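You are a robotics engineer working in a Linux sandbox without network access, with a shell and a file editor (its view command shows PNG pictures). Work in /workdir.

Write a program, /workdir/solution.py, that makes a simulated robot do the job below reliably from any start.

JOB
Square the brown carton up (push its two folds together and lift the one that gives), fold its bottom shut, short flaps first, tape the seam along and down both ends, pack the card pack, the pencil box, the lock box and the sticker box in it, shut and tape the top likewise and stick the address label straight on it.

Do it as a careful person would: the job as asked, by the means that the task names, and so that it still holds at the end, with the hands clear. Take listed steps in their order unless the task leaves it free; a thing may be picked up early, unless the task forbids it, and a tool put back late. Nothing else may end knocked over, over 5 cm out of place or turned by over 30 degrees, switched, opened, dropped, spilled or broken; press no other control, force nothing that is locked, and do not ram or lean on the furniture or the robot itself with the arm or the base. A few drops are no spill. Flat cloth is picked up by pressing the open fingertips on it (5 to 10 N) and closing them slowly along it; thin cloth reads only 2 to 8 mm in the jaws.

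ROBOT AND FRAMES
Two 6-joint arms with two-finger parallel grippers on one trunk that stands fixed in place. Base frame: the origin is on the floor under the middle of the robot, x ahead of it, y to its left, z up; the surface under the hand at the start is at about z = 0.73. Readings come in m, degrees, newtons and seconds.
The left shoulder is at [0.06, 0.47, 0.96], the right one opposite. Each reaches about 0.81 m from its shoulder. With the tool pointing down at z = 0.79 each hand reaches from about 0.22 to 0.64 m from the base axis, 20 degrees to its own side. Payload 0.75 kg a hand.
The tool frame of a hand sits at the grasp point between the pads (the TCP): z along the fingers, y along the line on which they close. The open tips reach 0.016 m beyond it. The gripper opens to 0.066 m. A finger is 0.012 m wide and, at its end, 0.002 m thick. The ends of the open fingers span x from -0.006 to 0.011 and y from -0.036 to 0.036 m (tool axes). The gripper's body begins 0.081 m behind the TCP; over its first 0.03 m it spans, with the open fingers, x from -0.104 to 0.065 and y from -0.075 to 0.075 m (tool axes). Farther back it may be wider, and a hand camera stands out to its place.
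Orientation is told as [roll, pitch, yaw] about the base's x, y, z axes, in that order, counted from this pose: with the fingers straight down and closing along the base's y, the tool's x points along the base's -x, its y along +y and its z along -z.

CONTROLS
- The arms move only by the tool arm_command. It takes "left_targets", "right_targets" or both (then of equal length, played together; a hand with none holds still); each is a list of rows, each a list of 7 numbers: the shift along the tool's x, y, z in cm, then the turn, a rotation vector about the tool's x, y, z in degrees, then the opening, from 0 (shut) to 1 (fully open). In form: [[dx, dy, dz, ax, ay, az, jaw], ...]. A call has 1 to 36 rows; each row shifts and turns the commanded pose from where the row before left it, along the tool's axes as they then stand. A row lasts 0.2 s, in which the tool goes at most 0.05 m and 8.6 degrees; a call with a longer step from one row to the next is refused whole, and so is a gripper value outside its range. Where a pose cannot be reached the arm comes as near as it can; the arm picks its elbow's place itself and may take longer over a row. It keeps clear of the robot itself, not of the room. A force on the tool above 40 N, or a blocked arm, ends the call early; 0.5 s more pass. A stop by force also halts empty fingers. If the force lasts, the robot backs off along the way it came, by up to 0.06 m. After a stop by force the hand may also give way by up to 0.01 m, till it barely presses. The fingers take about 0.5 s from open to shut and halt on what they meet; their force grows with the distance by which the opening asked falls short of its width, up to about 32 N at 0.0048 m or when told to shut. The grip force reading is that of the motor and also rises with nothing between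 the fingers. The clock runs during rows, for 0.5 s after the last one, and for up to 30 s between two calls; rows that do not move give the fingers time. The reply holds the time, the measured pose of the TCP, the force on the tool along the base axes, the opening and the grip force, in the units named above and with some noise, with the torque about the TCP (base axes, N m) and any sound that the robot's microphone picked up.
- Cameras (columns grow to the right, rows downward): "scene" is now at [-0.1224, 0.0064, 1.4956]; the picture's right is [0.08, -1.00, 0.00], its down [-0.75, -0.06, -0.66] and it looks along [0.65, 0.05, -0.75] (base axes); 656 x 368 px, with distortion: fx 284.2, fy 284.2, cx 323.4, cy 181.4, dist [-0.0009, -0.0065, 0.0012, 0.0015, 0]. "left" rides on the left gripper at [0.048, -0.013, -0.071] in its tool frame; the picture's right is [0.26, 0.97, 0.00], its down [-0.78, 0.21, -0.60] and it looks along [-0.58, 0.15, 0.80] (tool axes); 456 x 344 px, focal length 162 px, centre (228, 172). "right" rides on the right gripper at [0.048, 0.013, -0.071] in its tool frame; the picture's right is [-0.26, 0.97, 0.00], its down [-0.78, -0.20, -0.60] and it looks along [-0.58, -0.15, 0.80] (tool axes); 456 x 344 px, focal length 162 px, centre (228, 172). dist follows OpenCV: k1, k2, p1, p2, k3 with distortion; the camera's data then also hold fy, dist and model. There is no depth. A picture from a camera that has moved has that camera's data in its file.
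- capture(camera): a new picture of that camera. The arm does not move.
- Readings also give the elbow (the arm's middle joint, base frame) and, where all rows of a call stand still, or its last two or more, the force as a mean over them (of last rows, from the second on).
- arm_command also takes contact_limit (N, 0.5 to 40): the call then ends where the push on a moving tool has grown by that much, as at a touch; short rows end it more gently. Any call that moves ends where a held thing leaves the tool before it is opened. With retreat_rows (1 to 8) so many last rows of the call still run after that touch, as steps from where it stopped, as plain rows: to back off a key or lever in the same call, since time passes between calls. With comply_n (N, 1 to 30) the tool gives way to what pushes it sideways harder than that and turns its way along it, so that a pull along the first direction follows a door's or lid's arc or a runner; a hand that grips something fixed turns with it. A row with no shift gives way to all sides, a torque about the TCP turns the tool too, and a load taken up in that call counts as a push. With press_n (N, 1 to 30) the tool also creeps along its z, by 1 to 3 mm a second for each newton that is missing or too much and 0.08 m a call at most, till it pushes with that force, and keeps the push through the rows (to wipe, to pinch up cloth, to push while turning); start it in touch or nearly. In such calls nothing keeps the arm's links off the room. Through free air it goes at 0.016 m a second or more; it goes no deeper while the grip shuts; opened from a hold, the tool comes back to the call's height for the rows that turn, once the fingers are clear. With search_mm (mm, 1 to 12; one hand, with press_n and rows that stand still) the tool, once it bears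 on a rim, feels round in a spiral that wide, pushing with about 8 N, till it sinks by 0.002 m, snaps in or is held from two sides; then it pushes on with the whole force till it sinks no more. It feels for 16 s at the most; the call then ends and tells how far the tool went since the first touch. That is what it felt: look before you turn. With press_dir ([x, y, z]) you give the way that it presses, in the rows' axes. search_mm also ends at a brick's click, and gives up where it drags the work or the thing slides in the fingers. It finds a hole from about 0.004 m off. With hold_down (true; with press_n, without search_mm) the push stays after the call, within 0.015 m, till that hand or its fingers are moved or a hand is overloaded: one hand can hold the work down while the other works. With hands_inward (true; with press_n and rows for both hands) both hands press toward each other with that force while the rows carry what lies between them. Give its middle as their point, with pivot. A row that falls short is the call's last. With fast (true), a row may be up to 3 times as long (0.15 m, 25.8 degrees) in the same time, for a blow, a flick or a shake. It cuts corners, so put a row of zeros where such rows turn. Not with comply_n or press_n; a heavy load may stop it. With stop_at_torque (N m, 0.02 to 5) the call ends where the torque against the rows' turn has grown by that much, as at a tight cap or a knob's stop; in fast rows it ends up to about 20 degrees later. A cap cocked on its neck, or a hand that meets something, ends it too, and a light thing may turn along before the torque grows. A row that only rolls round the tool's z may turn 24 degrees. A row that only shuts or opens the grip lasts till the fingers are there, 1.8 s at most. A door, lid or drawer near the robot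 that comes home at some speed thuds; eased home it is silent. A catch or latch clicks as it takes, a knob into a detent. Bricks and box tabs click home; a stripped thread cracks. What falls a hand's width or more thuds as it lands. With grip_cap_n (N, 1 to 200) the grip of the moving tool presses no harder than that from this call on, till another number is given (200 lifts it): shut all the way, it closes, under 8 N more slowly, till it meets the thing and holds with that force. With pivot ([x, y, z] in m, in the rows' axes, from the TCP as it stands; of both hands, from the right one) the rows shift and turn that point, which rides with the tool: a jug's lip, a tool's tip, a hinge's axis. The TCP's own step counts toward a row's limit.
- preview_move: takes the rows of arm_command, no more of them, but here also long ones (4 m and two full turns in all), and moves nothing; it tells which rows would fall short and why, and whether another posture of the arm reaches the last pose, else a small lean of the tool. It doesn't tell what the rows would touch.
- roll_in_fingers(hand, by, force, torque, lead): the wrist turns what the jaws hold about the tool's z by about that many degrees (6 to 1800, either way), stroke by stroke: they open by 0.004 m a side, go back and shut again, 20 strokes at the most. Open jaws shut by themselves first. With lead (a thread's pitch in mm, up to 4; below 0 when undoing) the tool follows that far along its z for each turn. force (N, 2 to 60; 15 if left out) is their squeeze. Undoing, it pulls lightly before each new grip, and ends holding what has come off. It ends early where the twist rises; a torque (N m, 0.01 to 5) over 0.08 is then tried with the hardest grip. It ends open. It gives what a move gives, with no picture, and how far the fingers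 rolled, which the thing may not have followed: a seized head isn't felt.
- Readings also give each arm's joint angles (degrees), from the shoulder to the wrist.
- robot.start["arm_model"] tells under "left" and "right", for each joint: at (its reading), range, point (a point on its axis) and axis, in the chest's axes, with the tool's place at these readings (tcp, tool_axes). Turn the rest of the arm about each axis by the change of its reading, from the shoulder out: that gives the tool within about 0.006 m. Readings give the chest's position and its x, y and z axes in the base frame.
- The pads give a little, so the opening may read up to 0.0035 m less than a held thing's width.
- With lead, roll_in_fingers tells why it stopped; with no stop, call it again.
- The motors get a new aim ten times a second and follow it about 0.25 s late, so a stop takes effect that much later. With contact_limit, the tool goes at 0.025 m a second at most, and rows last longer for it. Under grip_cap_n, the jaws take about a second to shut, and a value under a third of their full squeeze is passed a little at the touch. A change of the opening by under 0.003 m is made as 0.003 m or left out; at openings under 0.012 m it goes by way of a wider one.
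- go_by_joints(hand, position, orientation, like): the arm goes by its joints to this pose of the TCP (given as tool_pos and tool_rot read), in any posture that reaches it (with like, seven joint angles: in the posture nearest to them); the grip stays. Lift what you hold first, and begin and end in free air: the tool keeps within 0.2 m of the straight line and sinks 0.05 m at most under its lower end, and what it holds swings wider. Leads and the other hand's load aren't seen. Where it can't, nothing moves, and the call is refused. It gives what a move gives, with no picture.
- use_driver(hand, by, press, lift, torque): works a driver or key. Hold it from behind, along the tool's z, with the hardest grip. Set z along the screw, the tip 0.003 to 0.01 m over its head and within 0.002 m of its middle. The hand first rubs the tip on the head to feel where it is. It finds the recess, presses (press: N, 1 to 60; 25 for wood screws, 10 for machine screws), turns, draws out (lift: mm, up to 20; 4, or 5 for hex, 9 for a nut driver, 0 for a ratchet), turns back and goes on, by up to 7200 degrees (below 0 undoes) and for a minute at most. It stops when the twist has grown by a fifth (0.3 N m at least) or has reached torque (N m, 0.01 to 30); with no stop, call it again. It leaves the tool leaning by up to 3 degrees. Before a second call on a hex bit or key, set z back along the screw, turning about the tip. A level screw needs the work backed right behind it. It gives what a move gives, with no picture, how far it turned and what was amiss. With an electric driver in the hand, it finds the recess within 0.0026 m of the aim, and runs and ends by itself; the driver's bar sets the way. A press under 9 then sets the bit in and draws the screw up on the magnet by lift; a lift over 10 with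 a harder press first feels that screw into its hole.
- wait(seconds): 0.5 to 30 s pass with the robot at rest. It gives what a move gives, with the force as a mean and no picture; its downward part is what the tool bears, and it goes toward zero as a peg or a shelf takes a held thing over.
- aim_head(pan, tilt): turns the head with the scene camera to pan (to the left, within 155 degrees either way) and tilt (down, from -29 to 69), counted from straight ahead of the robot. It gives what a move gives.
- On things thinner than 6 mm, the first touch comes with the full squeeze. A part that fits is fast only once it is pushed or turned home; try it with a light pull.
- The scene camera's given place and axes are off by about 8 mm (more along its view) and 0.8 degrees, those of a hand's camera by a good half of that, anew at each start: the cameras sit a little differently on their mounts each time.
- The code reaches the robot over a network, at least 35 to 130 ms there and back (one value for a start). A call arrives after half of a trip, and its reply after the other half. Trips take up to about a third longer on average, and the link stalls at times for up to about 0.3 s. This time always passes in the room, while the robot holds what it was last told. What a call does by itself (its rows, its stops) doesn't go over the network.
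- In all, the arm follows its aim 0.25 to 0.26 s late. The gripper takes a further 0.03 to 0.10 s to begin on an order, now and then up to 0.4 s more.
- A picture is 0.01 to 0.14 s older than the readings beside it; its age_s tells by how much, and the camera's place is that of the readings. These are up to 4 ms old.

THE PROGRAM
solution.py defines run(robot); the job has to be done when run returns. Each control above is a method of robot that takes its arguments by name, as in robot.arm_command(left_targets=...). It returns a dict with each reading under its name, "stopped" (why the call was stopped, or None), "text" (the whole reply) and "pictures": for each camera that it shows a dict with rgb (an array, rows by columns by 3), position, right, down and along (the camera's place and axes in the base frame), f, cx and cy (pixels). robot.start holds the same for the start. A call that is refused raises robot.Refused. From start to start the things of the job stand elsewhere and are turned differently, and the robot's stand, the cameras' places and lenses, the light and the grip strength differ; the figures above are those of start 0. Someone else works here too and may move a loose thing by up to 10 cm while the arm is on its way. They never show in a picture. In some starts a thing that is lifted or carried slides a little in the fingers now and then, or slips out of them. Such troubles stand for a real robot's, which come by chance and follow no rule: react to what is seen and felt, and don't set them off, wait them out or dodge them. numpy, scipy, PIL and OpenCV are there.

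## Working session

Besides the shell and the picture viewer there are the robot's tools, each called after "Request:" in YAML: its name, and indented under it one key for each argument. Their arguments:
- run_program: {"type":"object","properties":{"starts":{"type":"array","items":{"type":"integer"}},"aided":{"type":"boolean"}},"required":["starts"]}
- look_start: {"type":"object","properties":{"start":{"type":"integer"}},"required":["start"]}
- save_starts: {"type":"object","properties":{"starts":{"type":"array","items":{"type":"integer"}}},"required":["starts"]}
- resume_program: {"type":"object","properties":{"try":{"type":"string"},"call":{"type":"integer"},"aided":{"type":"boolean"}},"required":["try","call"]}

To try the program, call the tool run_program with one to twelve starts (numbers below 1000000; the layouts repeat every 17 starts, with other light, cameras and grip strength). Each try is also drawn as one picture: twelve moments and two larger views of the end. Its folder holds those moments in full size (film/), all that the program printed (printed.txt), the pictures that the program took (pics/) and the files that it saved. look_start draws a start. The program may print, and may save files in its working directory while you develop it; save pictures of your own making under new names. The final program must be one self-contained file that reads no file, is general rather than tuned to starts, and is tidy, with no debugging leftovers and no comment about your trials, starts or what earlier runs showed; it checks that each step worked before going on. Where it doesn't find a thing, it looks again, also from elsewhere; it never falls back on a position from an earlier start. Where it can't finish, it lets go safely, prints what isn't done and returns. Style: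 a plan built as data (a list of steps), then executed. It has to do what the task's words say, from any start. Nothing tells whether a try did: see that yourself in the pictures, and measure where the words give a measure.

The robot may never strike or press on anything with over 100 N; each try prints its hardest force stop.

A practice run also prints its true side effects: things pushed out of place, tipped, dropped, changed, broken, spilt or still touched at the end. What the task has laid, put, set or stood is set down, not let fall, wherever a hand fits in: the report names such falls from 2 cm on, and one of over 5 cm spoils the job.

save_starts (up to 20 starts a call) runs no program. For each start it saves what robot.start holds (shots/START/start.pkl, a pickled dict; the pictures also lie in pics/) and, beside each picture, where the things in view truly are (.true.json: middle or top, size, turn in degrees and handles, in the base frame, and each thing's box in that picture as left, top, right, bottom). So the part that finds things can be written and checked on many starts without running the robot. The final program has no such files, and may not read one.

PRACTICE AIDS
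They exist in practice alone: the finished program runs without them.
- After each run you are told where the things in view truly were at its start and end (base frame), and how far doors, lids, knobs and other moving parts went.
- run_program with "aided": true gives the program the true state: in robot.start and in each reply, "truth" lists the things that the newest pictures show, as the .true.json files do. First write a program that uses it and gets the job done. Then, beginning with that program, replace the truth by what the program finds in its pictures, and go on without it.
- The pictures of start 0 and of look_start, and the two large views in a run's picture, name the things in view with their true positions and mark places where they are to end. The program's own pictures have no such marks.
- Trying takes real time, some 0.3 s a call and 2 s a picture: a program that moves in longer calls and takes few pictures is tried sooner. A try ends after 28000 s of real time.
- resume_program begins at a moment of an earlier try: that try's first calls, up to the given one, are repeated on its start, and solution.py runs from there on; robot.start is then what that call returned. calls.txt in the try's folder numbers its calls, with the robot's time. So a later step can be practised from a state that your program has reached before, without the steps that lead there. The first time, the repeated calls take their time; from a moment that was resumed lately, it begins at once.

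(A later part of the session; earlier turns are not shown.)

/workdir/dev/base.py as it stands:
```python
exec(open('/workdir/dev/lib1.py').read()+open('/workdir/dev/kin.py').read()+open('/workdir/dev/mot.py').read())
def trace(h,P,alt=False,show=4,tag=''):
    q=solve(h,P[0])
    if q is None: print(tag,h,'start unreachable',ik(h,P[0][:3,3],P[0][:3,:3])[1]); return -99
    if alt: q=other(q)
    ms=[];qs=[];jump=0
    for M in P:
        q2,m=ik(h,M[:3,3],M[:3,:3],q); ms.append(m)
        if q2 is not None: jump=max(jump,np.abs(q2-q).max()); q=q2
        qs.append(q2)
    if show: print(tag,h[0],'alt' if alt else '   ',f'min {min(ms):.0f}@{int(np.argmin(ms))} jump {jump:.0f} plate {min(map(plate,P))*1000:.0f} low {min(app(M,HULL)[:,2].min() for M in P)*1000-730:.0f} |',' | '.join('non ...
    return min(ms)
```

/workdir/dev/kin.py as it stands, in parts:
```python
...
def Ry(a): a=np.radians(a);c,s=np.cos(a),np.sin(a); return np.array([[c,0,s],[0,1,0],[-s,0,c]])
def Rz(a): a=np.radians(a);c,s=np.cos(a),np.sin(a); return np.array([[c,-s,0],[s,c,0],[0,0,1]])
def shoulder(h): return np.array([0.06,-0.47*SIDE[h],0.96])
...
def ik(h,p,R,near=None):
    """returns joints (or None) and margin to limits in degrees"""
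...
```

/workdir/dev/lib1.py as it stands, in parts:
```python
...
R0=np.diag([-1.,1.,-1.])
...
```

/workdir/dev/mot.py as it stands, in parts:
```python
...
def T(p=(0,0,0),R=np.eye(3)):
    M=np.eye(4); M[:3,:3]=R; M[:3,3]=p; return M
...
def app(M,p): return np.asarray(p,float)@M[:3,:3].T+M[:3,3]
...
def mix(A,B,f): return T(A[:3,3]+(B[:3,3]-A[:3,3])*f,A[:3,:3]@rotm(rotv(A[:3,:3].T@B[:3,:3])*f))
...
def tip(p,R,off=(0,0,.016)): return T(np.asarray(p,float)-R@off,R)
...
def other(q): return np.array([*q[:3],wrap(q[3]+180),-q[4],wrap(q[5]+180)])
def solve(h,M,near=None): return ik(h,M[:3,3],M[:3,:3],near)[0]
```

View /workdir/v/a.png

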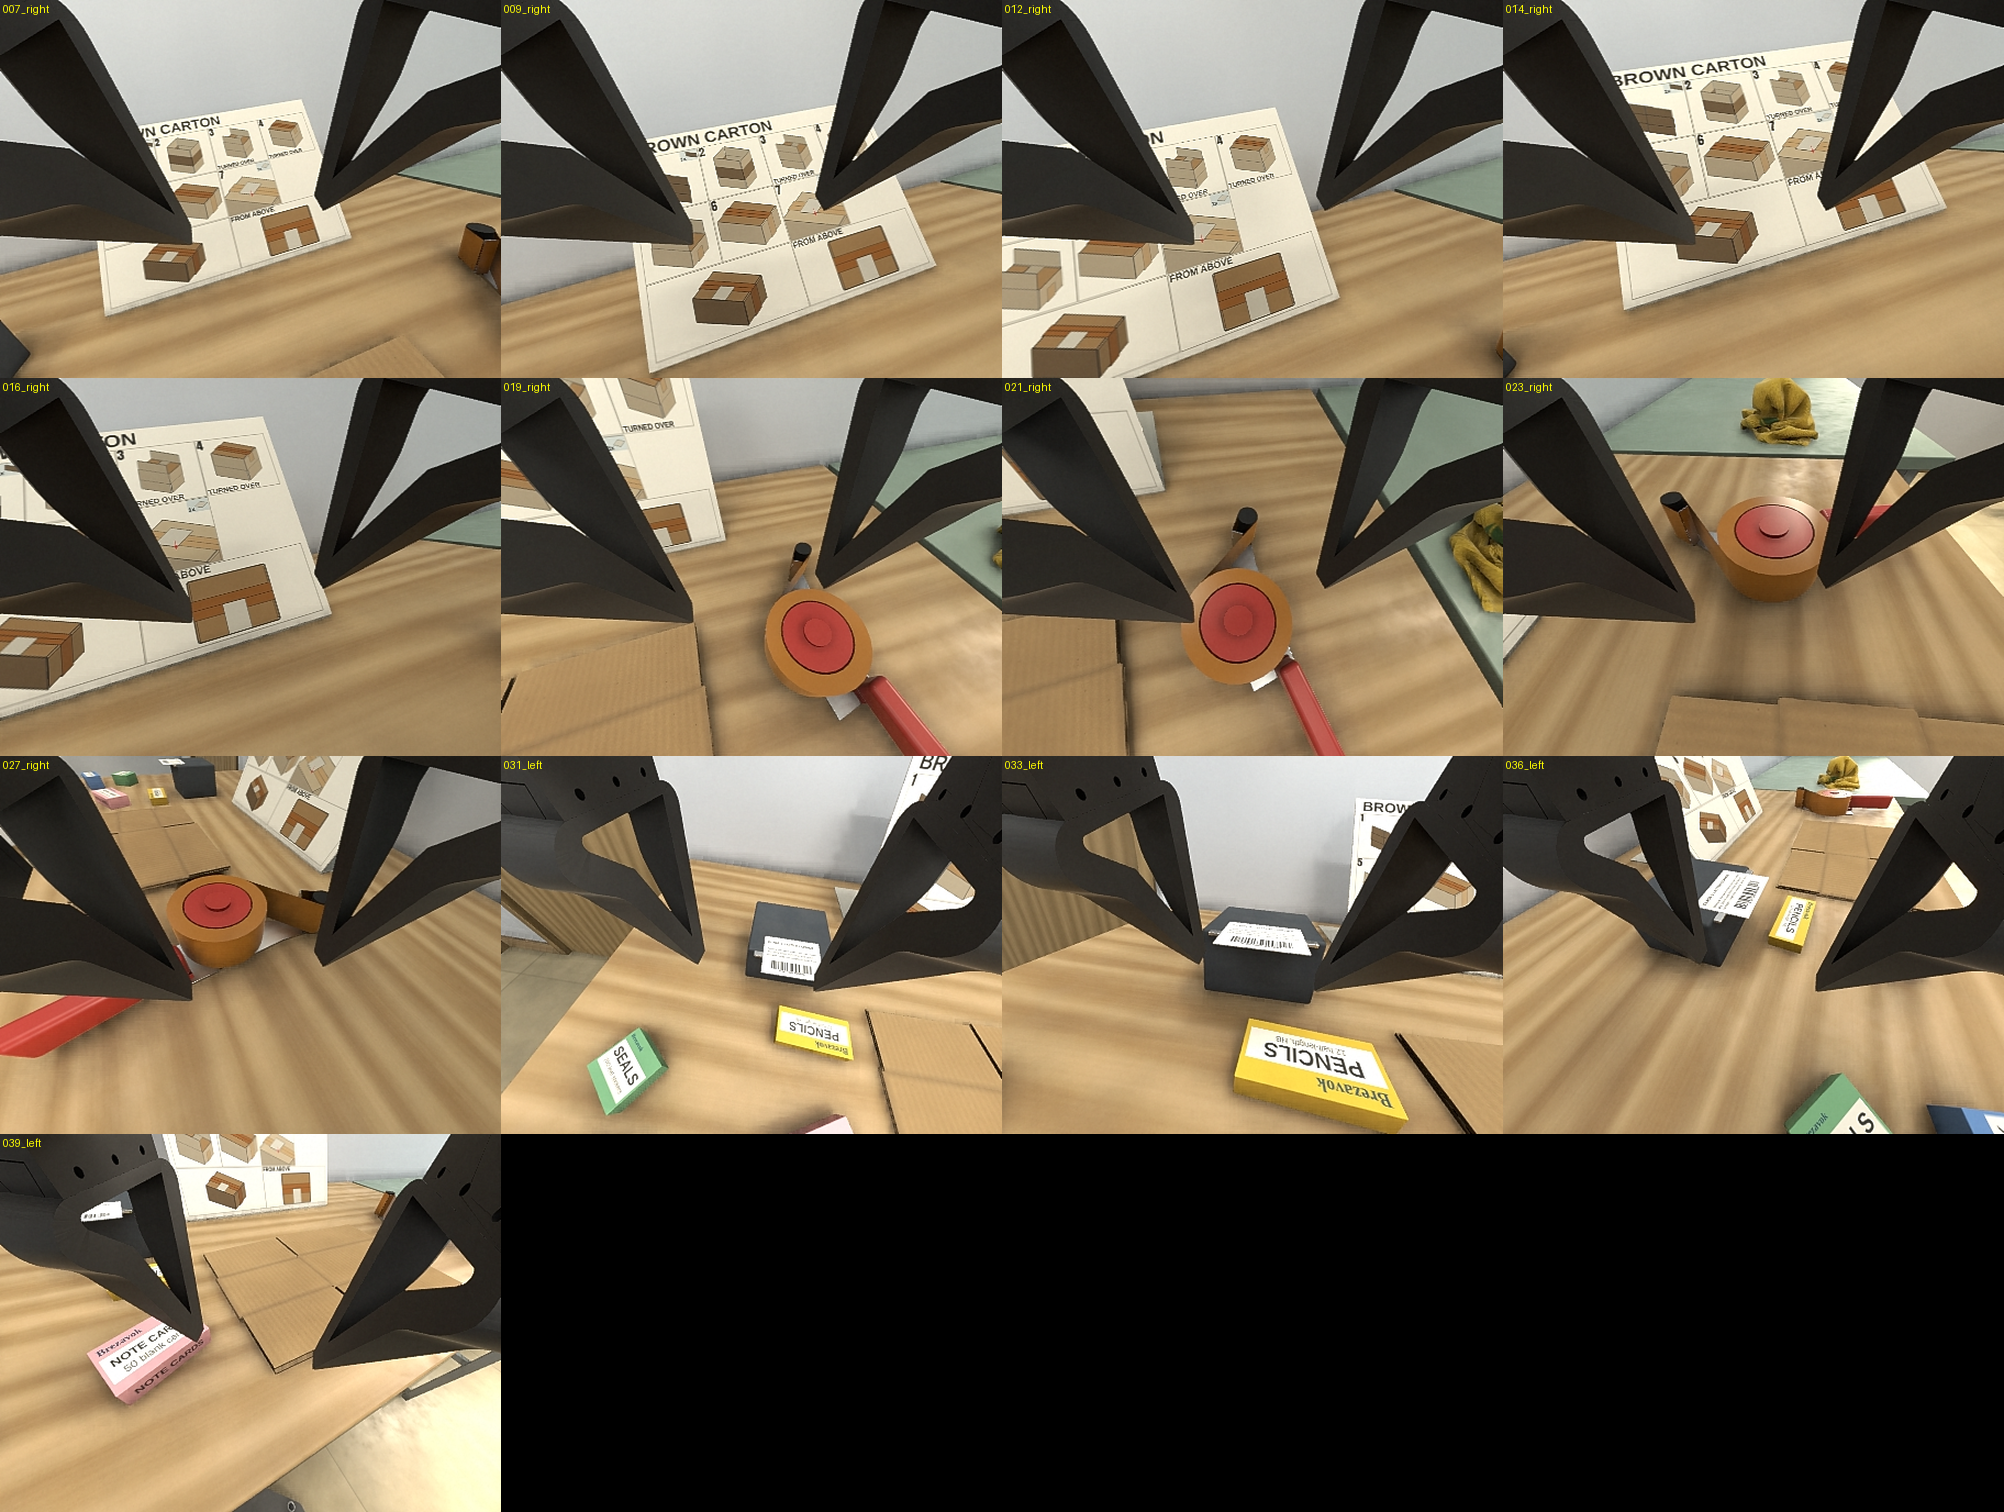

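```bash
cd /workdir; cat > /tmp/s1.py <<'E'
exec(open('/workdir/dev/base.py').read())
def path(S,top,beta=41,t0=80,t1=50,t2=25,gx=-.058):
    H=T([gx,-0.017,-0.002],Ry(-beta)@R0)
    def gun(y,z,t):
        R=Rz(-90)@np.array([-X,Z,Y]).T@Rz(-t)
        return S@T(np.array([0,y,z])-R@[.141,-.05,0],R)@H
    e=.109+.0125
    K=[gun(e+.01,top+.03,t0),gun(e,top-.04,t0),gun(e,top,t0),gun(.1,top+.0125,t0-10),gun(.05,top+.0125,t1),gun(-.1,top+.0125,t1-10),gun(-e,top,t2),gun(-e,top-.04,t2)]
    return [mix(A,B,f) for A,B in zip(K,K[1:]) for f in (0,.33,.66)]+K[-1:]
for top in(.172,.1):
  for az in(0,15,30,45,60):
    for c in[(.39,-.03),(.39,-.08),(.39,-.13),(.39,-.18),(.36,-.1)]:
        S=T([*c,.73],Rz(az-90)); P=path(S,top)
        trace('right',P,tag=f'top{top} az{az} {c}',show=3)
E
python3 /tmp/s1.py
```

```text
top0.172 az0 (0.39, -0.03) right start unreachable -5.032335883889456
top0.172 az0 (0.39, -0.08) r     min -74@21 jump 52 plate 64 low 194 | 29,32,43,39,74,114 | 39,5,92,38,40,97 | 108,-0,140,-106,56,249
top0.172 az0 (0.39, -0.13) r     min -75@21 jump 67 plate 64 low 194 | 24,25,54,42,74,107 | 33,-1,98,44,43,89 | 112,-8,149,-104,59,250
top0.172 az0 (0.39, -0.18) r     min -74@21 jump 65 plate 64 low 194 | 18,21,61,45,76,101 | 26,-5,104,48,48,81 | 118,-17,158,-98,63,249
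top0.172 az0 (0.36, -0.1) r     min -73@21 jump 51 plate 64 low 194 | 29,22,59,41,69,109 | 40,-2,100,39,39,96 | 116,-1,141,-100,61,248
top0.172 az15 (0.39, -0.03) right start unreachable -25.684445211208214
top0.172 az15 (0.39, -0.08) right start unreachable -13.923546040866926
top0.172 az15 (0.39, -0.13) r     min -74@21 jump 64 plate 64 low 194 | 25,43,22,46,93,108 | 29,5,91,51,58,74 | 105,-34,169,-119,43,249
top0.172 az15 (0.39, -0.18) r     min -50@21 jump 70 plate 64 low 194 | 20,33,40,48,90,98 | 22,1,96,53,63,68 | 121,-55,175,-93,51,225
top0.172 az15 (0.36, -0.1) r     min -76@21 jump 87 plate 64 low 194 | 30,36,35,45,85,106 | 35,3,93,49,53,78 | 114,-23,163,-114,51,251
top0.172 az30 (0.39, -0.03) right start unreachable -45.31119418715495
top0.172 az30 (0.39, -0.08) right start unreachable -32.71505801911711
top0.172 az30 (0.39, -0.13) right start unreachable -21.581710092723746
top0.172 az30 (0.39, -0.18) right start unreachable -12.068784777269354
top0.172 az30 (0.36, -0.1) right start unreachable -16.7998941087028
top0.172 az45 (0.39, -0.03) right start unreachable -62.84534713907136
top0.172 az45 (0.39, -0.08) right start unreachable -49.240376287106145
top0.172 az45 (0.39, -0.13) right start unreachable -36.951526206677244
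top0.172 az45 (0.39, -0.18) right start unreachable -26.128550855716245
top0.172 az45 (0.36, -0.1) right start unreachable -33.115401443248146
top0.172 az60 (0.39, -0.03) right start unreachable -77.4605294669679
top0.172 az60 (0.39, -0.08) right start unreachable -62.753557673552336
top0.172 az60 (0.39, -0.13) right start unreachable -49.22581626899969
top0.172 az60 (0.39, -0.18) right start unreachable -37.02020507163733
top0.172 az60 (0.36, -0.1) right start unreachable -46.53452890857512
top0.1 az0 (0.39, -0.03) r     min 26@21 jump 16 plate -8 low 122 | 34,36,49,39,63,111 | 45,14,93,44,29,91 | 105,20,132,64,-59,83
top0.1 az0 (0.39, -0.08) r     min 16@21 jump 50 plate -8 low 122 | 29,29,61,43,62,103 | 39,8,102,51,31,81 | 108,15,142,64,-62,88
top0.1 az0 (0.39, -0.13) r     min 6@21 jump 89 plate -8 low 122 | 24,24,69,46,63,96 | 33,2,109,57,35,72 | 112,10,152,66,-66,92
top0.1 az0 (0.39, -0.18) r     min -3@21 jump 48 plate -8 low 122 | 18,20,75,48,66,90 | 26,-2,114,60,40,65 | 118,6,161,71,-69,96
top0.1 az0 (0.36, -0.1) r     min 14@17 jump 31 plate -8 low 122 | 29,21,74,45,59,99 | 40,1,110,54,29,79 | 116,14,143,72,-65,87
top0.1 az15 (0.39, -0.03) right start unreachable -10.492721769202792
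top0.1 az15 (0.39, -0.08) r     min -47@18 jump 71 plate -8 low 122 | 30,44,36,45,79,101 | 35,13,95,57,47,67 | 100,5,164,215,65,-77
top0.1 az15 (0.39, -0.13) r     min -54@18 jump 63 plate -8 low 122 | 25,35,51,47,78,92 | 29,8,101,59,50,60 | 105,2,173,219,70,-74
top0.1 az15 (0.39, -0.18) r     min -24@21 jump 72 plate -8 low 122 | 20,30,60,49,80,86 | 22,4,106,60,55,55 | 121,1,182,53,-76,112
top0.1 az15 (0.36, -0.1) r     min -8@21 jump 80 plate -8 low 122 | 30,32,57,47,73,94 | 35,6,103,59,45,64 | 114,4,166,50,-67,102
top0.1 az30 (0.39, -0.03) right start unreachable -31.027059868950488
top0.1 az30 (0.39, -0.08) right start unreachable -17.861714602250608
top0.1 az30 (0.39, -0.13) right start unreachable -6.185121681149759
top0.1 az30 (0.39, -0.18) r     min -21@21 jump 21 plate -8 low 122 | 23,42,39,50,94,85 | 21,11,97,57,70,48 | -39,1,179,59,74,-70
top0.1 az30 (0.36, -0.1) r     min -25@21 jump 29 plate -8 low 122 | 32,47,30,49,91,94 | 33,13,94,58,60,56 | 60,1,183,158,78,-72
top0.1 az45 (0.39, -0.03) right start unreachable -49.2832659789818
top0.1 az45 (0.39, -0.08) right start unreachable -35.12479020725911
top0.1 az45 (0.39, -0.13) right start unreachable -22.294735695669196
top0.1 az45 (0.39, -0.18) right start unreachable -10.958668719361738
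top0.1 az45 (0.36, -0.1) right start unreachable -18.28086269054507
top0.1 az60 (0.39, -0.03) right start unreachable -64.44581139949246
top0.1 az60 (0.39, -0.08) right start unreachable -49.187890475218815
top0.1 az60 (0.39, -0.13) right start unreachable -35.1096131134388
top0.1 az60 (0.39, -0.18) right start unreachable -22.36655712897839
top0.1 az60 (0.36, -0.1) right start unreachable -32.30331057022012
```

```bash
cd /workdir; cat > /tmp/s1.py <<'E'
exec(open('/workdir/dev/base.py').read())
def path(S,top,beta=41,t0=80,t1=55,t2=30,gx=-.058,flip=0):
    H=T([gx,-0.017,-0.002],Ry(-beta)@R0@Rz(180*flip))
    def gun(y,z,t):
        R=Rz(-90)@np.array([-X,Z,Y]).T@Rz(-t)
        return S@T(np.array([0,y,z])-R@[.141,-.05,0],R)@H
    e=.109+.0125
    K=[gun(e+.01,top+.02,t0),gun(e,top-.04,t0),gun(e,top,t0),gun(.1,top+.0125,t0-10),gun(.05,top+.0125,t1),gun(-.1,top+.0125,t1-10),gun(-e,top,t2),gun(-e,top-.04,t2)]
    return [mix(A,B,f) for A,B in zip(K,K[1:]) for f in np.arange(0,1,.125)]+K[-1:]
def score(h,P,alt):
    q=solve(h,P[0])
    if q is None: return -99,0,0,0
    if alt: q=other(q)
    ms=[];jump=0;q5=[]
    for M in P:
        q2,m=ik(h,M[:3,3],M[:3,:3],q); ms.append(m)
        if q2 is not None: jump=max(jump,np.abs(q2-q).max()); q=q2;q5.append(abs(q[4]))
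    return min(ms),jump,min(q5),min(map(plate,P))*1000
for flip in(0,1):
 for az in(-90,-75,-60,-45,-30,-15,0,15):
    for c in[(.39,-.03),(.39,-.08),(.39,-.13),(.39,-.18),(.42,-.13)]:
        S=T([*c,.73],Rz(az-90)); o=''
        for top in(.172,.1):
            P=path(S,top,flip=flip); s=max(score('right',P,a) for a in(0,1)); o+=' | m%4.0f j%3.0f q5 %3.0f pl%4.0f'%s
        L=S@tip([.02,-.05,.172],Ry(-50)@R0); w=np.linalg.norm(app(L,[0,0,-.2])-shoulder('left'))
        print(flip,az,c,o,'leftwrist %.3f'%w)
E
python3 /tmp/s1.py
```

```text
0 -90 (0.39, -0.03)  | m-133 j 22 q5  68 pl  98 | m-128 j 10 q5  60 pl  48 leftwrist 0.660
0 -90 (0.39, -0.08)  | m-109 j  8 q5  64 pl  98 | m-104 j 22 q5  56 pl  48 leftwrist 0.695
0 -90 (0.39, -0.13)  | m -85 j 21 q5  60 pl  98 | m -80 j 19 q5  51 pl  48 leftwrist 0.732
0 -90 (0.39, -0.18)  | m -61 j 17 q5  55 pl  98 | m -56 j 18 q5  46 pl  48 leftwrist 0.770
0 -90 (0.42, -0.13)  | m -88 j 14 q5  57 pl 102 | m -84 j 14 q5  48 pl  78 leftwrist 0.751
0 -75 (0.39, -0.03)  | m-100 j 21 q5  51 pl  84 | m -95 j 17 q5  43 pl  22 leftwrist 0.622
0 -75 (0.39, -0.08)  | m -75 j 14 q5  47 pl  84 | m -70 j 14 q5  39 pl  22 leftwrist 0.657
0 -75 (0.39, -0.13)  | m -51 j 12 q5  42 pl  84 | m -46 j 25 q5  33 pl  22 leftwrist 0.693
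0 -75 (0.39, -0.18)  | m -27 j 17 q5  37 pl  84 | m -21 j 11 q5  27 pl  22 leftwrist 0.731
0 -75 (0.42, -0.13)  | m -53 j 14 q5  40 pl  84 | m -48 j 14 q5  31 pl  36 leftwrist 0.713
0 -60 (0.39, -0.03)  | m -61 j 16 q5  37 pl  84 | m -56 j 14 q5  27 pl  12 leftwrist 0.583
0 -60 (0.39, -0.08)  | m -36 j 23 q5  33 pl  84 | m -31 j 18 q5  22 pl  12 leftwrist 0.617
0 -60 (0.39, -0.13)  | m -12 j  9 q5  29 pl  84 | m  -7 j 13 q5  17 pl  12 leftwrist 0.653
0 -60 (0.39, -0.18)  | m   0 j  6 q5  27 pl  84 | m   3 j  6 q5  13 pl  12 leftwrist 0.691
0 -60 (0.42, -0.13)  | m -12 j  9 q5  29 pl  84 | m  -8 j 12 q5  16 pl  12 leftwrist 0.673
0 -45 (0.39, -0.03)  | m -16 j 11 q5  30 pl  84 | m -10 j 10 q5  17 pl  12 leftwrist 0.544
0 -45 (0.39, -0.08)  | m -41 j  6 q5  28 pl  84 | m -54 j  6 q5  15 pl  12 leftwrist 0.578
0 -45 (0.39, -0.13)  | m -47 j  6 q5  27 pl  84 | m -58 j  8 q5  14 pl  12 leftwrist 0.615
0 -45 (0.39, -0.18)  | m -54 j  7 q5  29 pl  84 | m -64 j 11 q5  17 pl  12 leftwrist 0.653
0 -45 (0.42, -0.13)  | m -46 j  6 q5  29 pl  84 | m -56 j  9 q5  16 pl  12 leftwrist 0.634
0 -30 (0.39, -0.03)  | m -44 j  6 q5  34 pl  84 | m -54 j  8 q5  23 pl  12 leftwrist 0.507
0 -30 (0.39, -0.08)  | m -52 j  6 q5  31 pl  84 | m -62 j 10 q5  19 pl  12 leftwrist 0.543
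0 -30 (0.39, -0.13)  | m -58 j  8 q5  28 pl  84 | m -69 j 14 q5  15 pl  12 leftwrist 0.581
0 -30 (0.39, -0.18)  | m -63 j  9 q5  26 pl  84 | m -76 j 18 q5  13 pl  12 leftwrist 0.620
0 -30 (0.42, -0.13)  | m -58 j  8 q5  27 pl  84 | m -70 j 14 q5  15 pl  12 leftwrist 0.600
0 -15 (0.39, -0.03)  | m -57 j  9 q5  25 pl  84 | m -70 j 14 q5  14 pl  12 leftwrist 0.478
0 -15 (0.39, -0.08)  | m -62 j 12 q5  22 pl  84 | m -77 j 21 q5  10 pl  12 leftwrist 0.516
0 -15 (0.39, -0.13)  | m -66 j 14 q5  21 pl  84 | m -82 j 37 q5   6 pl  12 leftwrist 0.555
0 -15 (0.39, -0.18)  | m -69 j 17 q5  20 pl  84 | m -87 j 50 q5   5 pl  12 leftwrist 0.596
0 -15 (0.42, -0.13)  | m -67 j 14 q5  19 pl  84 | m -84 j 42 q5   6 pl  12 leftwrist 0.573
0 0 (0.39, -0.03)  | m -69 j 15 q5  17 pl  84 | m -87 j 56 q5   4 pl  12 leftwrist 0.459
0 0 (0.39, -0.08)  | m -71 j 19 q5  15 pl  84 | m  15 j 49 q5   3 pl  12 leftwrist 0.499
0 0 (0.39, -0.13)  | m -71 j 21 q5  16 pl  84 | m   6 j  7 q5   2 pl  12 leftwrist 0.540
0 0 (0.39, -0.18)  | m -68 j 23 q5  19 pl  84 | m  -4 j 55 q5   4 pl  12 leftwrist 0.583
0 0 (0.42, -0.13)  | m -73 j 23 q5  14 pl  84 | m   4 j 63 q5   3 pl  12 leftwrist 0.556
0 15 (0.39, -0.03)  | m -99 j  0 q5   0 pl   0 | m -99 j  0 q5   0 pl   0 leftwrist 0.453
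0 15 (0.39, -0.08)  | m -99 j  0 q5   0 pl   0 | m -45 j 37 q5   7 pl  12 leftwrist 0.495
0 15 (0.39, -0.13)  | m -67 j 29 q5  10 pl  84 | m -52 j 41 q5   7 pl  12 leftwrist 0.538
0 15 (0.39, -0.18)  | m -33 j 29 q5  18 pl  84 | m -24 j 84 q5   2 pl  12 leftwrist 0.582
0 15 (0.42, -0.13)  | m -99 j  0 q5   0 pl   0 | m -23 j 18 q5  16 pl  12 leftwrist 0.552
1 -90 (0.39, -0.03)  | m-133 j 22 q5  68 pl 109 | m-128 j 10 q5  60 pl  78 leftwrist 0.660
1 -90 (0.39, -0.08)  | m-109 j  8 q5  64 pl 109 | m-104 j 22 q5  56 pl  78 leftwrist 0.695
1 -90 (0.39, -0.13)  | m -85 j 21 q5  60 pl 109 | m -80 j 19 q5  51 pl  78 leftwrist 0.732
1 -90 (0.39, -0.18)  | m -61 j 17 q5  55 pl 109 | m -56 j 18 q5  46 pl  78 leftwrist 0.770
1 -90 (0.42, -0.13)  | m -88 j 14 q5  57 pl 126 | m -84 j 14 q5  48 pl  80 leftwrist 0.751
1 -75 (0.39, -0.03)  | m-100 j 21 q5  51 pl  84 | m -95 j 17 q5  43 pl  22 leftwrist 0.622
1 -75 (0.39, -0.08)  | m -75 j 14 q5  47 pl  84 | m -70 j 14 q5  39 pl  22 leftwrist 0.657
1 -75 (0.39, -0.13)  | m -51 j 12 q5  42 pl  84 | m -46 j 25 q5  33 pl  22 leftwrist 0.693
1 -75 (0.39, -0.18)  | m -27 j 17 q5  37 pl  84 | m -21 j 11 q5  27 pl  22 leftwrist 0.731
1 -75 (0.42, -0.13)  | m -53 j 14 q5  40 pl  84 | m -48 j 14 q5  31 pl  49 leftwrist 0.713
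1 -60 (0.39, -0.03)  | m -61 j 16 q5  37 pl  84 | m -56 j 14 q5  27 pl  12 leftwrist 0.583
1 -60 (0.39, -0.08)  | m -36 j 23 q5  33 pl  84 | m -31 j 18 q5  22 pl  12 leftwrist 0.617
1 -60 (0.39, -0.13)  | m -12 j  9 q5  29 pl  84 | m  -7 j 13 q5  17 pl  12 leftwrist 0.653
1 -60 (0.39, -0.18)  | m  23 j  6 q5  27 pl  84 | m  17 j  6 q5  13 pl  12 leftwrist 0.691
1 -60 (0.42, -0.13)  | m -12 j  9 q5  29 pl  84 | m  -8 j 12 q5  16 pl  12 leftwrist 0.673
1 -45 (0.39, -0.03)  | m -16 j 11 q5  30 pl  84 | m -10 j 10 q5  17 pl  12 leftwrist 0.544
1 -45 (0.39, -0.08)  | m  20 j  6 q5  28 pl  84 | m  15 j  6 q5  15 pl  12 leftwrist 0.578
1 -45 (0.39, -0.13)  | m  32 j  6 q5  27 pl  84 | m  26 j  8 q5  14 pl  12 leftwrist 0.615
1 -45 (0.39, -0.18)  | m  41 j  7 q5  29 pl  84 | m  34 j 11 q5  17 pl  12 leftwrist 0.653
1 -45 (0.42, -0.13)  | m  32 j  6 q5  29 pl  84 | m  26 j  9 q5  16 pl  12 leftwrist 0.634
1 -30 (0.39, -0.03)  | m  32 j  6 q5  34 pl  84 | m  26 j  8 q5  23 pl  12 leftwrist 0.507
1 -30 (0.39, -0.08)  | m  41 j  6 q5  31 pl  84 | m  34 j 10 q5  19 pl  12 leftwrist 0.543
1 -30 (0.39, -0.13)  | m  48 j  8 q5  28 pl  84 | m  38 j 14 q5  15 pl  12 leftwrist 0.581
1 -30 (0.39, -0.18)  | m  39 j  9 q5  26 pl  84 | m  29 j 18 q5  13 pl  12 leftwrist 0.620
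1 -30 (0.42, -0.13)  | m  50 j  8 q5  27 pl  84 | m  41 j 14 q5  15 pl  12 leftwrist 0.600
1 -15 (0.39, -0.03)  | m  35 j  9 q5  25 pl  84 | m  42 j 14 q5  14 pl  12 leftwrist 0.478
1 -15 (0.39, -0.08)  | m  42 j 12 q5  22 pl  84 | m  37 j 21 q5  10 pl  12 leftwrist 0.516
1 -15 (0.39, -0.13)  | m  31 j 14 q5  21 pl  84 | m  27 j 37 q5   6 pl  12 leftwrist 0.555
1 -15 (0.39, -0.18)  | m  21 j 17 q5  20 pl  84 | m  18 j 50 q5   5 pl  12 leftwrist 0.596
1 -15 (0.42, -0.13)  | m  30 j 14 q5  19 pl  84 | m  27 j 42 q5   6 pl  12 leftwrist 0.573
1 0 (0.39, -0.03)  | m   5 j 15 q5  17 pl  84 | m  26 j 56 q5   4 pl  12 leftwrist 0.459
1 0 (0.39, -0.08)  | m  19 j 19 q5  15 pl  84 | m  15 j 49 q5   3 pl  12 leftwrist 0.499
1 0 (0.39, -0.13)  | m  10 j 21 q5  16 pl  84 | m   6 j  7 q5   2 pl  12 leftwrist 0.540
1 0 (0.39, -0.18)  | m   1 j 23 q5  19 pl  84 | m  -4 j 55 q5   4 pl  12 leftwrist 0.583
1 0 (0.42, -0.13)  | m   8 j 23 q5  14 pl  84 | m   4 j 63 q5   3 pl  12 leftwrist 0.556
1 15 (0.39, -0.03)  | m -99 j  0 q5   0 pl   0 | m -99 j  0 q5   0 pl   0 leftwrist 0.453
1 15 (0.39, -0.08)  | m -99 j  0 q5   0 pl   0 | m  -5 j 37 q5   7 pl  12 leftwrist 0.495
1 15 (0.39, -0.13)  | m  -8 j 29 q5  10 pl  84 | m -15 j 41 q5   7 pl  12 leftwrist 0.538
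1 15 (0.39, -0.18)  | m -13 j 29 q5  18 pl  84 | m -24 j 84 q5   2 pl  12 leftwrist 0.582
1 15 (0.42, -0.13)  | m -99 j  0 q5   0 pl   0 | m -14 j 18 q5  16 pl  12 leftwrist 0.552
```

```bash
cd /workdir; cat dev/layouts.py; python3 - <<'E'
exec(open('/workdir/dev/layouts.py').read().split("if __name__")[0])
E
```

```text
import json,numpy as np,cv2,sys
sys.path.insert(0,'/workdir')
from PIL import Image
def truth(n):
    tr={}
    for c in('right','left','scene'):
        for t in json.load(open(f'/workdir/shots/{n}/pics/000_{c}.true.json'))['things']: tr[t['name']]=t
    return tr
if __name__=='__main__':
  ims=[]
  for n in range(17):
    tr=truth(n); im=np.full((260,400,3),255,np.uint8); S=300
    P=lambda x,y:(int(200-y*S),int(270-x*S))
    for x in np.arange(0,1,.1): cv2.line(im,P(x,-.7),P(x,.7),(225,225,225))
    for y in np.arange(-.6,.7,.1): cv2.line(im,P(0,y),P(1,y),(225,225,225) if abs(y)>.01 else (170,170,170))
    cv2.line(im,P(.17,-.7),P(.17,.7),(0,0,0)); cv2.line(im,P(.5,-.7),P(.5,.7),(170,170,170))
    def rect(c,s,yaw,col,off=(0,0)):
        a=np.radians(yaw); R=np.array([[np.cos(a),-np.sin(a)],[np.sin(a),np.cos(a)]])
        q=[np.array(c[:2])+R@(np.array([i*s[0]/2,j*s[1]/2])+off) for i,j in((1,1),(1,-1),(-1,-1),(-1,1))]
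        cv2.polylines(im,[np.array([P(*p) for p in q])],True,col,1,cv2.LINE_AA)
    for k,col in{'card pack':(255,0,200),'pencil box':(200,160,0),'lock box':(0,0,255),'sticker box':(0,160,0),'label feeder':(0,0,0),'address label':(120,120,120),'carton leaflet':(90,90,90),'red tape gun':(255,0,0)}.items():
        if k in tr: rect(tr[k]['centre'],tr[k]['size'],tr[k]['yaw'],col)
    if 'red tape gun' in tr: cv2.circle(im,P(*tr['red tape gun']['handles'][0][:2]),3,(255,0,0),-1)
    c=tr['brown carton inside']; rect(c['top'],(.36,.244),c['yaw'],(150,90,30),(.075,.04))
    cv2.putText(im,str(n),(5,20),0,.7,(0,0,0)); ims.append(im)
    f=lambda k:(tr[k]['centre'][:2],tr[k]['yaw']) if k in tr else None
    print(n,'feeder',f('label feeder'),'leaflet',f('carton leaflet'),'gun',f('red tape gun'),'carton',c['top'][:2],c['yaw'])
  ims+=[ims[0]*0]*3
  Image.fromarray(np.vstack([np.hstack(ims[i:i+4]) for i in range(0,20,4)])).save('/workdir/v/a.png')
```

```bash
cd /workdir; python3 dev/layouts.py
```

```text
0 feeder ([0.481, 0.194], -79.0) leaflet ([0.728, -0.15], -93.0) gun None carton [0.407, 0.0] -134.0
1 feeder None leaflet None gun None carton [0.45, -0.191] -76.0
2 feeder ([0.598, 0.048], -96.0) leaflet None gun None carton [0.292, -0.221] -84.0
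3 feeder ([0.56, 0.107], -72.0) leaflet ([0.695, -0.272], -94.0) gun None carton [0.321, -0.129] -107.0
4 feeder ([0.583, 0.11], -90.0) leaflet None gun None carton [0.347, -0.125] -90.0
5 feeder ([0.633, 0.06], -90.0) leaflet None gun None carton [0.397, -0.175] -90.0
6 feeder ([0.647, 0.138], -60.0) leaflet ([0.744, -0.262], -97.0) gun None carton [0.474, -0.18] -103.0
7 feeder None leaflet None gun ([0.456, -0.626], 10.0) carton [0.397, -0.225] -90.0
8 feeder ([0.683, 0.11], -90.0) leaflet None gun None carton [0.447, -0.125] -90.0
9 feeder ([0.578, 0.081], -101.0) leaflet None gun None carton [0.373, -0.123] -111.0
10 feeder ([0.585, 0.154], -81.0) leaflet None gun None carton [0.278, -0.132] -70.0
11 feeder ([0.604, 0.193], -93.0) leaflet None gun None carton [0.286, -0.066] -88.0
12 feeder ([0.583, 0.16], -90.0) leaflet None gun None carton [0.347, -0.075] -90.0
13 feeder ([0.576, 0.034], -66.0) leaflet None gun ([0.474, -0.565], 24.0) carton [0.306, -0.185] -77.0
14 feeder None leaflet None gun None carton [0.447, -0.075] -90.0
15 feeder ([0.583, 0.01], -90.0) leaflet None gun ([0.406, -0.626], 10.0) carton [0.404, -0.254] -99.0
16 feeder ([0.598, 0.093], -104.0) leaflet None gun None carton [0.376, -0.096] -102.0
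```

View /workdir/v/a.png

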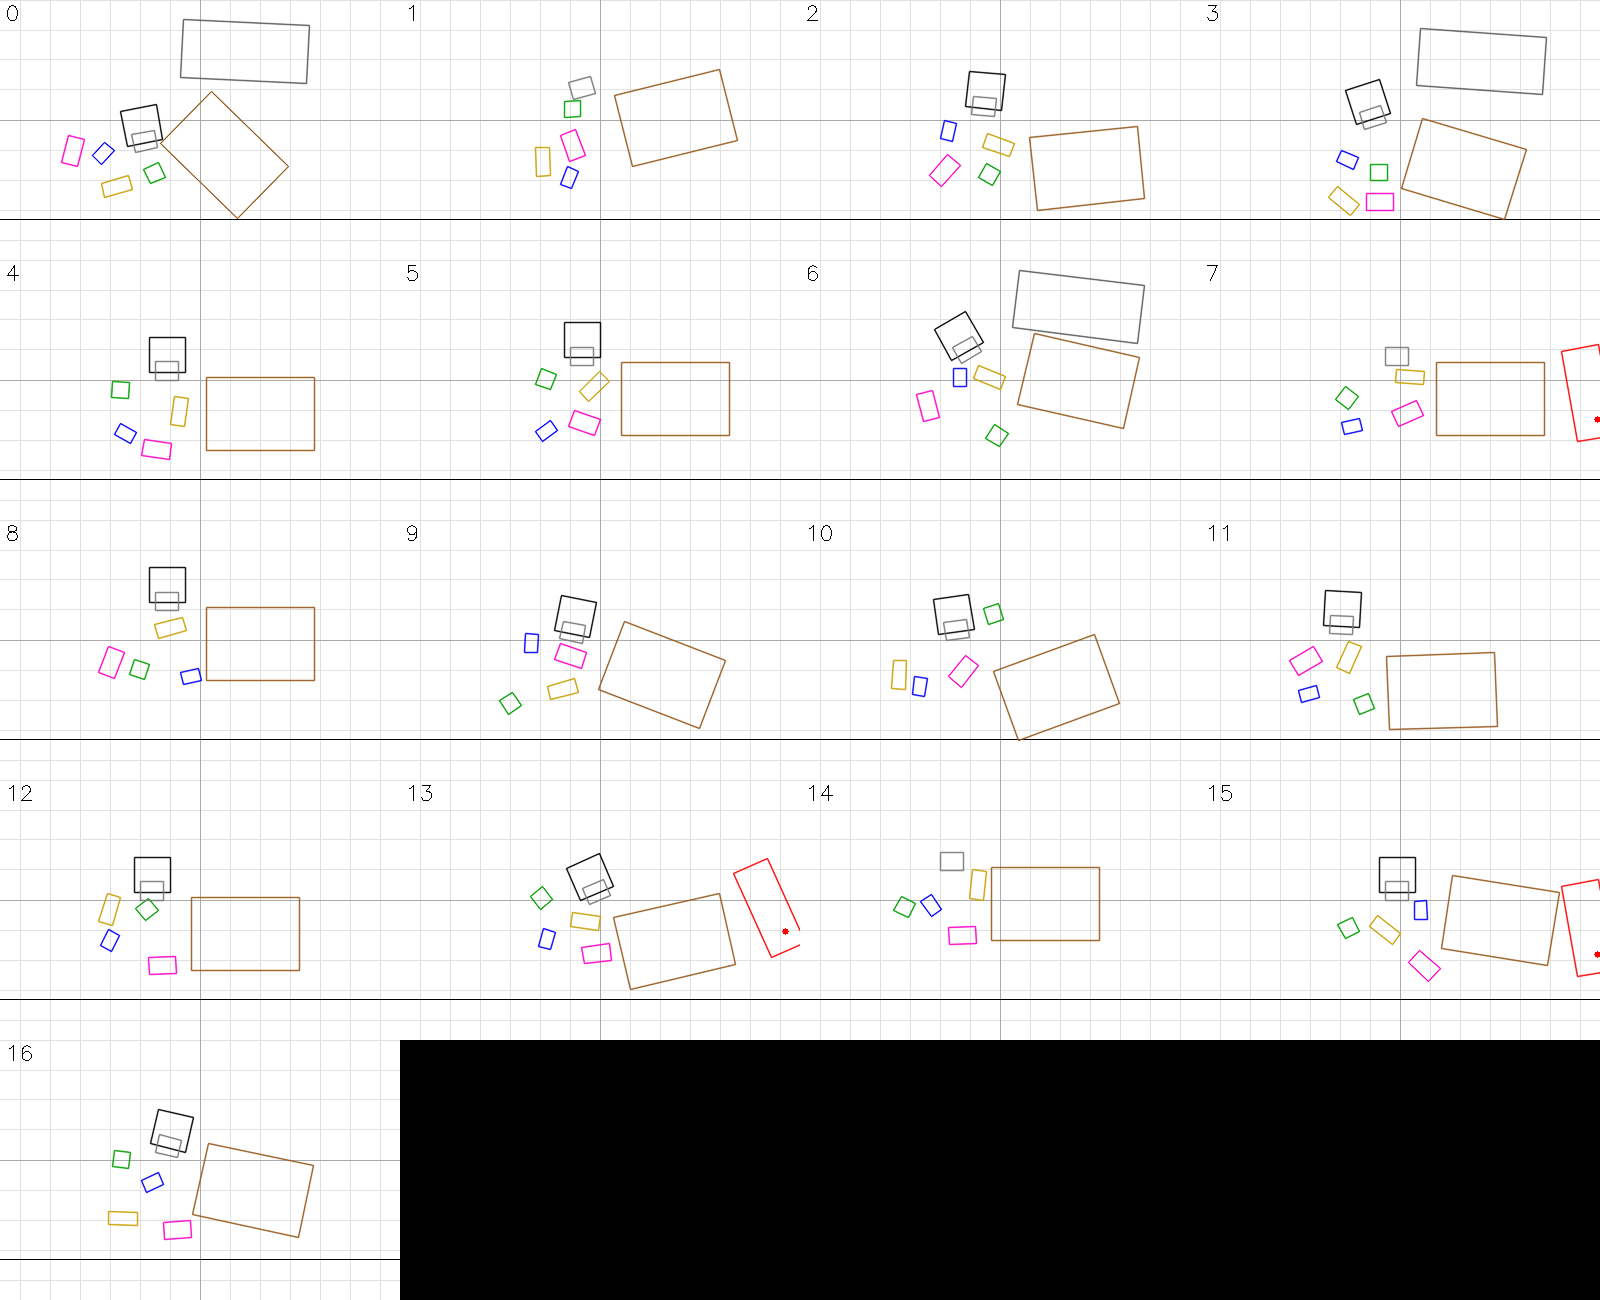

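```bash
cd /workdir
cat > /tmp/s1.py <<'E'
exec(open('/workdir/dev/base.py').read())
def path(S,top,beta=50,t0=80,t1=55,t2=30,gx=-.058,flip=1):
    H=T([gx,-0.017,-0.002],Ry(-beta)@R0@Rz(180*flip))
    def gun(y,z,t):
        R=Rz(90)@np.array([-X,Z,Y]).T@Rz(-t)
        return S@T(np.array([0,-y,z])-R@[.141,-.05,0],R)@H
    e=.109+.0125
    K=[gun(e+.01,top+.02,t0),gun(e,top-.04,t0),gun(e,top,t0),gun(.1,top+.0125,t0-10),gun(.05,top+.0125,t1),gun(-.1,top+.0125,t1-10),gun(-e,top,t2),gun(-e,top-.04,t2)]
    return [mix(A,B,f) for A,B in zip(K,K[1:]) for f in np.arange(0,1,.125)]+K[-1:]
for beta in(40,50,58):
  for az in(145,155,165):
   for c in((.38,-.04),(.38,-.08)):
    for top in(.172,.1): trace('right',path(T([*c,.73],Rz(az-90)),top,beta),tag=f'b{beta} az{az} {c} {top}')
for c,yaw in(((.406,-.476),10),((.456,-.626),10),((.474,-.565),24)):
    trace('right',[T([*c,.759],Rz(yaw))@T([-.058,-.017,-.002],Ry(-20)@R0@Rz(180))],show=1)
E
python3 /tmp/s1.py; tail -5 runs/039*/calls.txt | cut -c1-150; tail -8 runs/039*/printed.txt | cut -c1-200
```

```text
b40 az145 (0.38, -0.04) 0.172 r     min 27@56 jump 6 plate 83 low 213 | 37,9,81,11,41,-27 | 41,7,87,4,35,-22 | 85,17,82,-61,58,34 | 99,43,63,-74,76,37
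b40 az145 (0.38, -0.04) 0.1 r     min 21@56 jump 8 plate 11 low 141 | 37,10,93,16,28,-33 | 41,9,97,7,22,-24 | 85,21,90,-69,53,47 | 99,49,67,-77,73,46
b40 az145 (0.38, -0.08) 0.172 r     min 35@56 jump 6 plate 83 low 213 | 33,4,87,17,40,-35 | 37,2,93,11,35,-30 | 84,10,93,-63,56,37 | 100,35,78,-76,75,44
b40 az145 (0.38, -0.08) 0.1 r     min 28@56 jump 10 plate 11 low 141 | 33,6,98,24,28,-43 | 37,5,103,17,22,-37 | 84,14,101,-72,51,51 | 100,42,81,-79,73,53
b40 az155 (0.38, -0.04) 0.172 r     min 40@56 jump 7 plate 83 low 213 | 35,14,73,23,46,-44 | 39,11,81,20,40,-42 | 84,8,95,-62,47,31 | 102,30,88,-80,67,46
b40 az155 (0.38, -0.04) 0.1 r     min 33@56 jump 11 plate 11 low 141 | 35,15,85,30,34,-53 | 39,13,92,28,28,-51 | 84,13,103,-74,42,48 | 102,37,90,-84,65,57
b40 az155 (0.38, -0.08) 0.172 r     min 47@56 jump 7 plate 83 low 213 | 30,10,79,28,47,-50 | 34,7,87,25,40,-50 | 83,1,104,-64,45,34 | 103,23,99,-82,67,51
b40 az155 (0.38, -0.08) 0.1 r     min 39@56 jump 13 plate 11 low 141 | 30,11,91,36,35,-61 | 34,9,98,35,28,-61 | 83,6,112,-78,41,52 | 103,31,101,-86,66,63
b40 az165 (0.38, -0.04) 0.172 r     min 42@0 jump 10 plate 83 low 213 | 34,21,63,31,55,-55 | 37,17,73,30,47,-56 | 81,-0,105,-61,35,26 | 104,18,107,-88,59,54
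b40 az165 (0.38, -0.04) 0.1 r     min 43@56 jump 17 plate 11 low 141 | 34,21,76,38,43,-65 | 37,18,85,39,36,-68 | 81,5,114,-81,31,49 | 104,27,110,-95,59,67
b40 az165 (0.38, -0.08) 0.172 r     min 42@56 jump 12 plate 83 low 213 | 29,16,70,35,55,-61 | 32,12,80,35,47,-63 | 80,-7,113,-62,34,26 | 105,12,116,-89,60,58
b40 az165 (0.38, -0.08) 0.1 r     min 36@37 jump 23 plate 11 low 141 | 29,17,83,42,44,-72 | 32,14,91,44,37,-75 | 80,-2,122,-84,29,53 | 105,22,119,-96,61,72
b50 az145 (0.38, -0.04) 0.172 r     min 19@48 jump 5 plate 90 low 220 | 39,14,69,4,56,-21 | 43,12,76,-2,51,-16 | 85,23,69,-53,71,25 | 99,51,46,-68,87,27
b50 az145 (0.38, -0.04) 0.1 r     min 15@56 jump 5 plate 18 low 148 | 39,13,83,4,42,-22 | 43,13,88,-3,38,-15 | 85,25,80,-58,64,36 | 99,55,51,-68,84,36
b50 az145 (0.38, -0.08) 0.172 r     min 29@56 jump 4 plate 90 low 220 | 34,8,76,7,55,-26 | 39,6,83,2,49,-22 | 84,15,82,-55,68,29 | 100,41,65,-68,84,35
b50 az145 (0.38, -0.08) 0.1 r     min 24@56 jump 6 plate 18 low 148 | 34,9,90,9,41,-29 | 39,8,95,2,36,-22 | 84,18,91,-60,61,40 | 100,46,69,-69,81,44
b50 az155 (0.38, -0.04) 0.172 r     min 35@56 jump 4 plate 90 low 220 | 37,19,61,12,60,-34 | 41,16,70,8,53,-31 | 85,13,84,-53,60,23 | 102,35,76,-71,76,37
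b50 az155 (0.38, -0.04) 0.1 r     min 29@56 jump 6 plate 18 low 148 | 37,18,76,15,47,-38 | 41,16,83,10,40,-34 | 85,16,94,-60,53,36 | 102,41,80,-73,73,47
b50 az155 (0.38, -0.08) 0.172 r     min 43@56 jump 5 plate 90 low 220 | 33,14,69,16,59,-39 | 36,10,78,12,52,-37 | 84,5,95,-55,58,25 | 103,27,89,-72,75,43
b50 az155 (0.38, -0.08) 0.1 r     min 35@56 jump 7 plate 18 low 148 | 33,14,83,19,46,-44 | 36,11,90,15,39,-41 | 84,9,104,-63,51,39 | 103,35,92,-75,72,53
b50 az165 (0.38, -0.04) 0.172 r     min 28@0 jump 6 plate 90 low 220 | 36,26,50,19,67,-44 | 39,21,63,17,58,-44 | 83,4,97,-52,49,17 | 105,22,98,-76,67,45
b50 az165 (0.38, -0.04) 0.1 r     min 40@56 jump 8 plate 18 low 148 | 36,24,67,22,53,-50 | 39,21,76,20,45,-50 | 83,8,106,-63,41,33 | 105,30,101,-81,65,56
b50 az165 (0.38, -0.08) 0.172 r     min 38@0 jump 7 plate 90 low 220 | 32,20,59,22,65,-50 | 35,15,71,20,57,-50 | 82,-3,105,-53,47,18 | 106,16,108,-77,67,49
b50 az165 (0.38, -0.08) 0.1 r     min 43@37 jump 9 plate 18 low 148 | 32,19,74,26,52,-56 | 35,16,84,24,45,-56 | 82,1,115,-65,40,35 | 106,24,111,-82,65,61
b58 az145 (0.38, -0.04) 0.172 r     min -9@48 jump 11 plate 94 low 224 | 40,19,58,-0,69,-18 | 44,17,66,-5,64,-14 | 85,29,57,-49,82,19 | 98,66,15,-66,101,12
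b58 az145 (0.38, -0.04) 0.1 r     min 6@48 jump 6 plate 22 low 152 | 40,17,74,-0,55,-18 | 44,16,80,-6,50,-12 | 85,30,70,-51,73,30 | 98,64,32,-64,94,26
b58 az145 (0.38, -0.08) 0.172 r     min 23@56 jump 5 plate 94 low 224 | 36,13,67,2,67,-22 | 40,11,74,-3,61,-18 | 84,20,72,-50,78,23 | 99,47,53,-64,93,29
b58 az145 (0.38, -0.08) 0.1 r     min 19@56 jump 5 plate 22 low 152 | 36,12,82,2,53,-23 | 40,11,87,-3,48,-17 | 84,22,83,-53,70,34 | 99,51,58,-64,89,38
b58 az155 (0.38, -0.04) 0.172 r     min 27@0 jump 4 plate 94 low 224 | 39,25,48,6,74,-29 | 42,20,60,2,66,-27 | 85,18,75,-49,70,18 | 102,39,66,-65,85,31
b58 az155 (0.38, -0.04) 0.1 r     min 25@56 jump 4 plate 22 low 152 | 39,22,67,7,58,-31 | 42,20,75,3,52,-27 | 85,20,86,-53,62,29 | 102,45,70,-67,81,40
b58 az155 (0.38, -0.08) 0.172 r     min 37@0 jump 4 plate 94 low 224 | 35,19,59,9,70,-34 | 38,14,69,5,63,-31 | 84,10,87,-50,68,20 | 103,32,80,-66,83,37
b58 az155 (0.38, -0.08) 0.1 r     min 32@56 jump 5 plate 22 low 152 | 35,17,75,10,56,-36 | 38,14,82,6,49,-33 | 84,13,96,-55,60,32 | 103,38,84,-67,79,47
b58 az165 (0.38, -0.04) 0.172 r     min 12@0 jump 5 plate 94 low 224 | 38,34,34,12,81,-38 | 41,26,52,9,70,-38 | 84,8,89,-48,60,13 | 105,26,90,-69,74,38
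b58 az165 (0.38, -0.04) 0.1 r     min 36@0 jump 6 plate 22 low 152 | 38,28,57,13,63,-43 | 41,24,68,10,55,-41 | 84,11,99,-55,51,26 | 105,33,94,-72,71,49
b58 az165 (0.38, -0.08) 0.172 r     min 27@0 jump 5 plate 94 low 224 | 34,25,48,14,76,-43 | 37,19,62,11,67,-43 | 84,1,98,-48,58,15 | 106,19,100,-70,74,43
b58 az165 (0.38, -0.08) 0.1 r     min 43@56 jump 7 plate 22 low 152 | 34,23,67,16,61,-48 | 37,18,77,13,53,-46 | 84,4,108,-56,49,28 | 106,27,104,-73,71,54
 r     min 11@0 jump 0 plate 26 low 75 | -11,16,147,103,7,57
 r     min 34@0 jump 0 plate 76 low 75 | -35,26,124,42,21,96
 r     min 36@0 jump 0 plate 106 low 75 | -28,27,122,41,24,92
164 260.5 s arm_command
165 260.6 s capture
166 262.0 s arm_command
167 263.6 s arm_command
168 263.8 s capture
#164 260s back r at 437,-115,933 err -3,3,-2 F -0,1,-1 gap 2.6 q 24,28,112,108,61,-2
   TRUE  BBF=39 LBF=88 LW=91 RBF=84 carton[0.296, -0.041, 0.853] y-82.0 t90 inside[0.372, -0.031, 0.893] y-82.0 t
#166 262s  l at 342,70,934 err 3,-2,-2 F 3,-2,-3 gap 20.0 q 34,25,116,104,65,-100
#166 262s  r at 438,-115,933 err -2,3,-3 F 0,1,-2 gap 19.6 q 24,28,112,107,61,-1
#167 264s off l at 337,136,934 err 1,-6,-1 F 5,-3,-3 gap 20.0 q 25,21,124,98,71,-104
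#167 264s off r at 443,-182,930 err 1,6,-5 F 6,2,-3 gap 19.6 q 15,26,116,101,68,-2
   TRUE  BBF=36 LBF=87 LW=91 RBF=84 carton[0.296, -0.04, 0.851] y-82.0 t90 inside[0.372, -0.03, 0.891] y-82.0 t
real 98                                                                                                                                                                                                 
```

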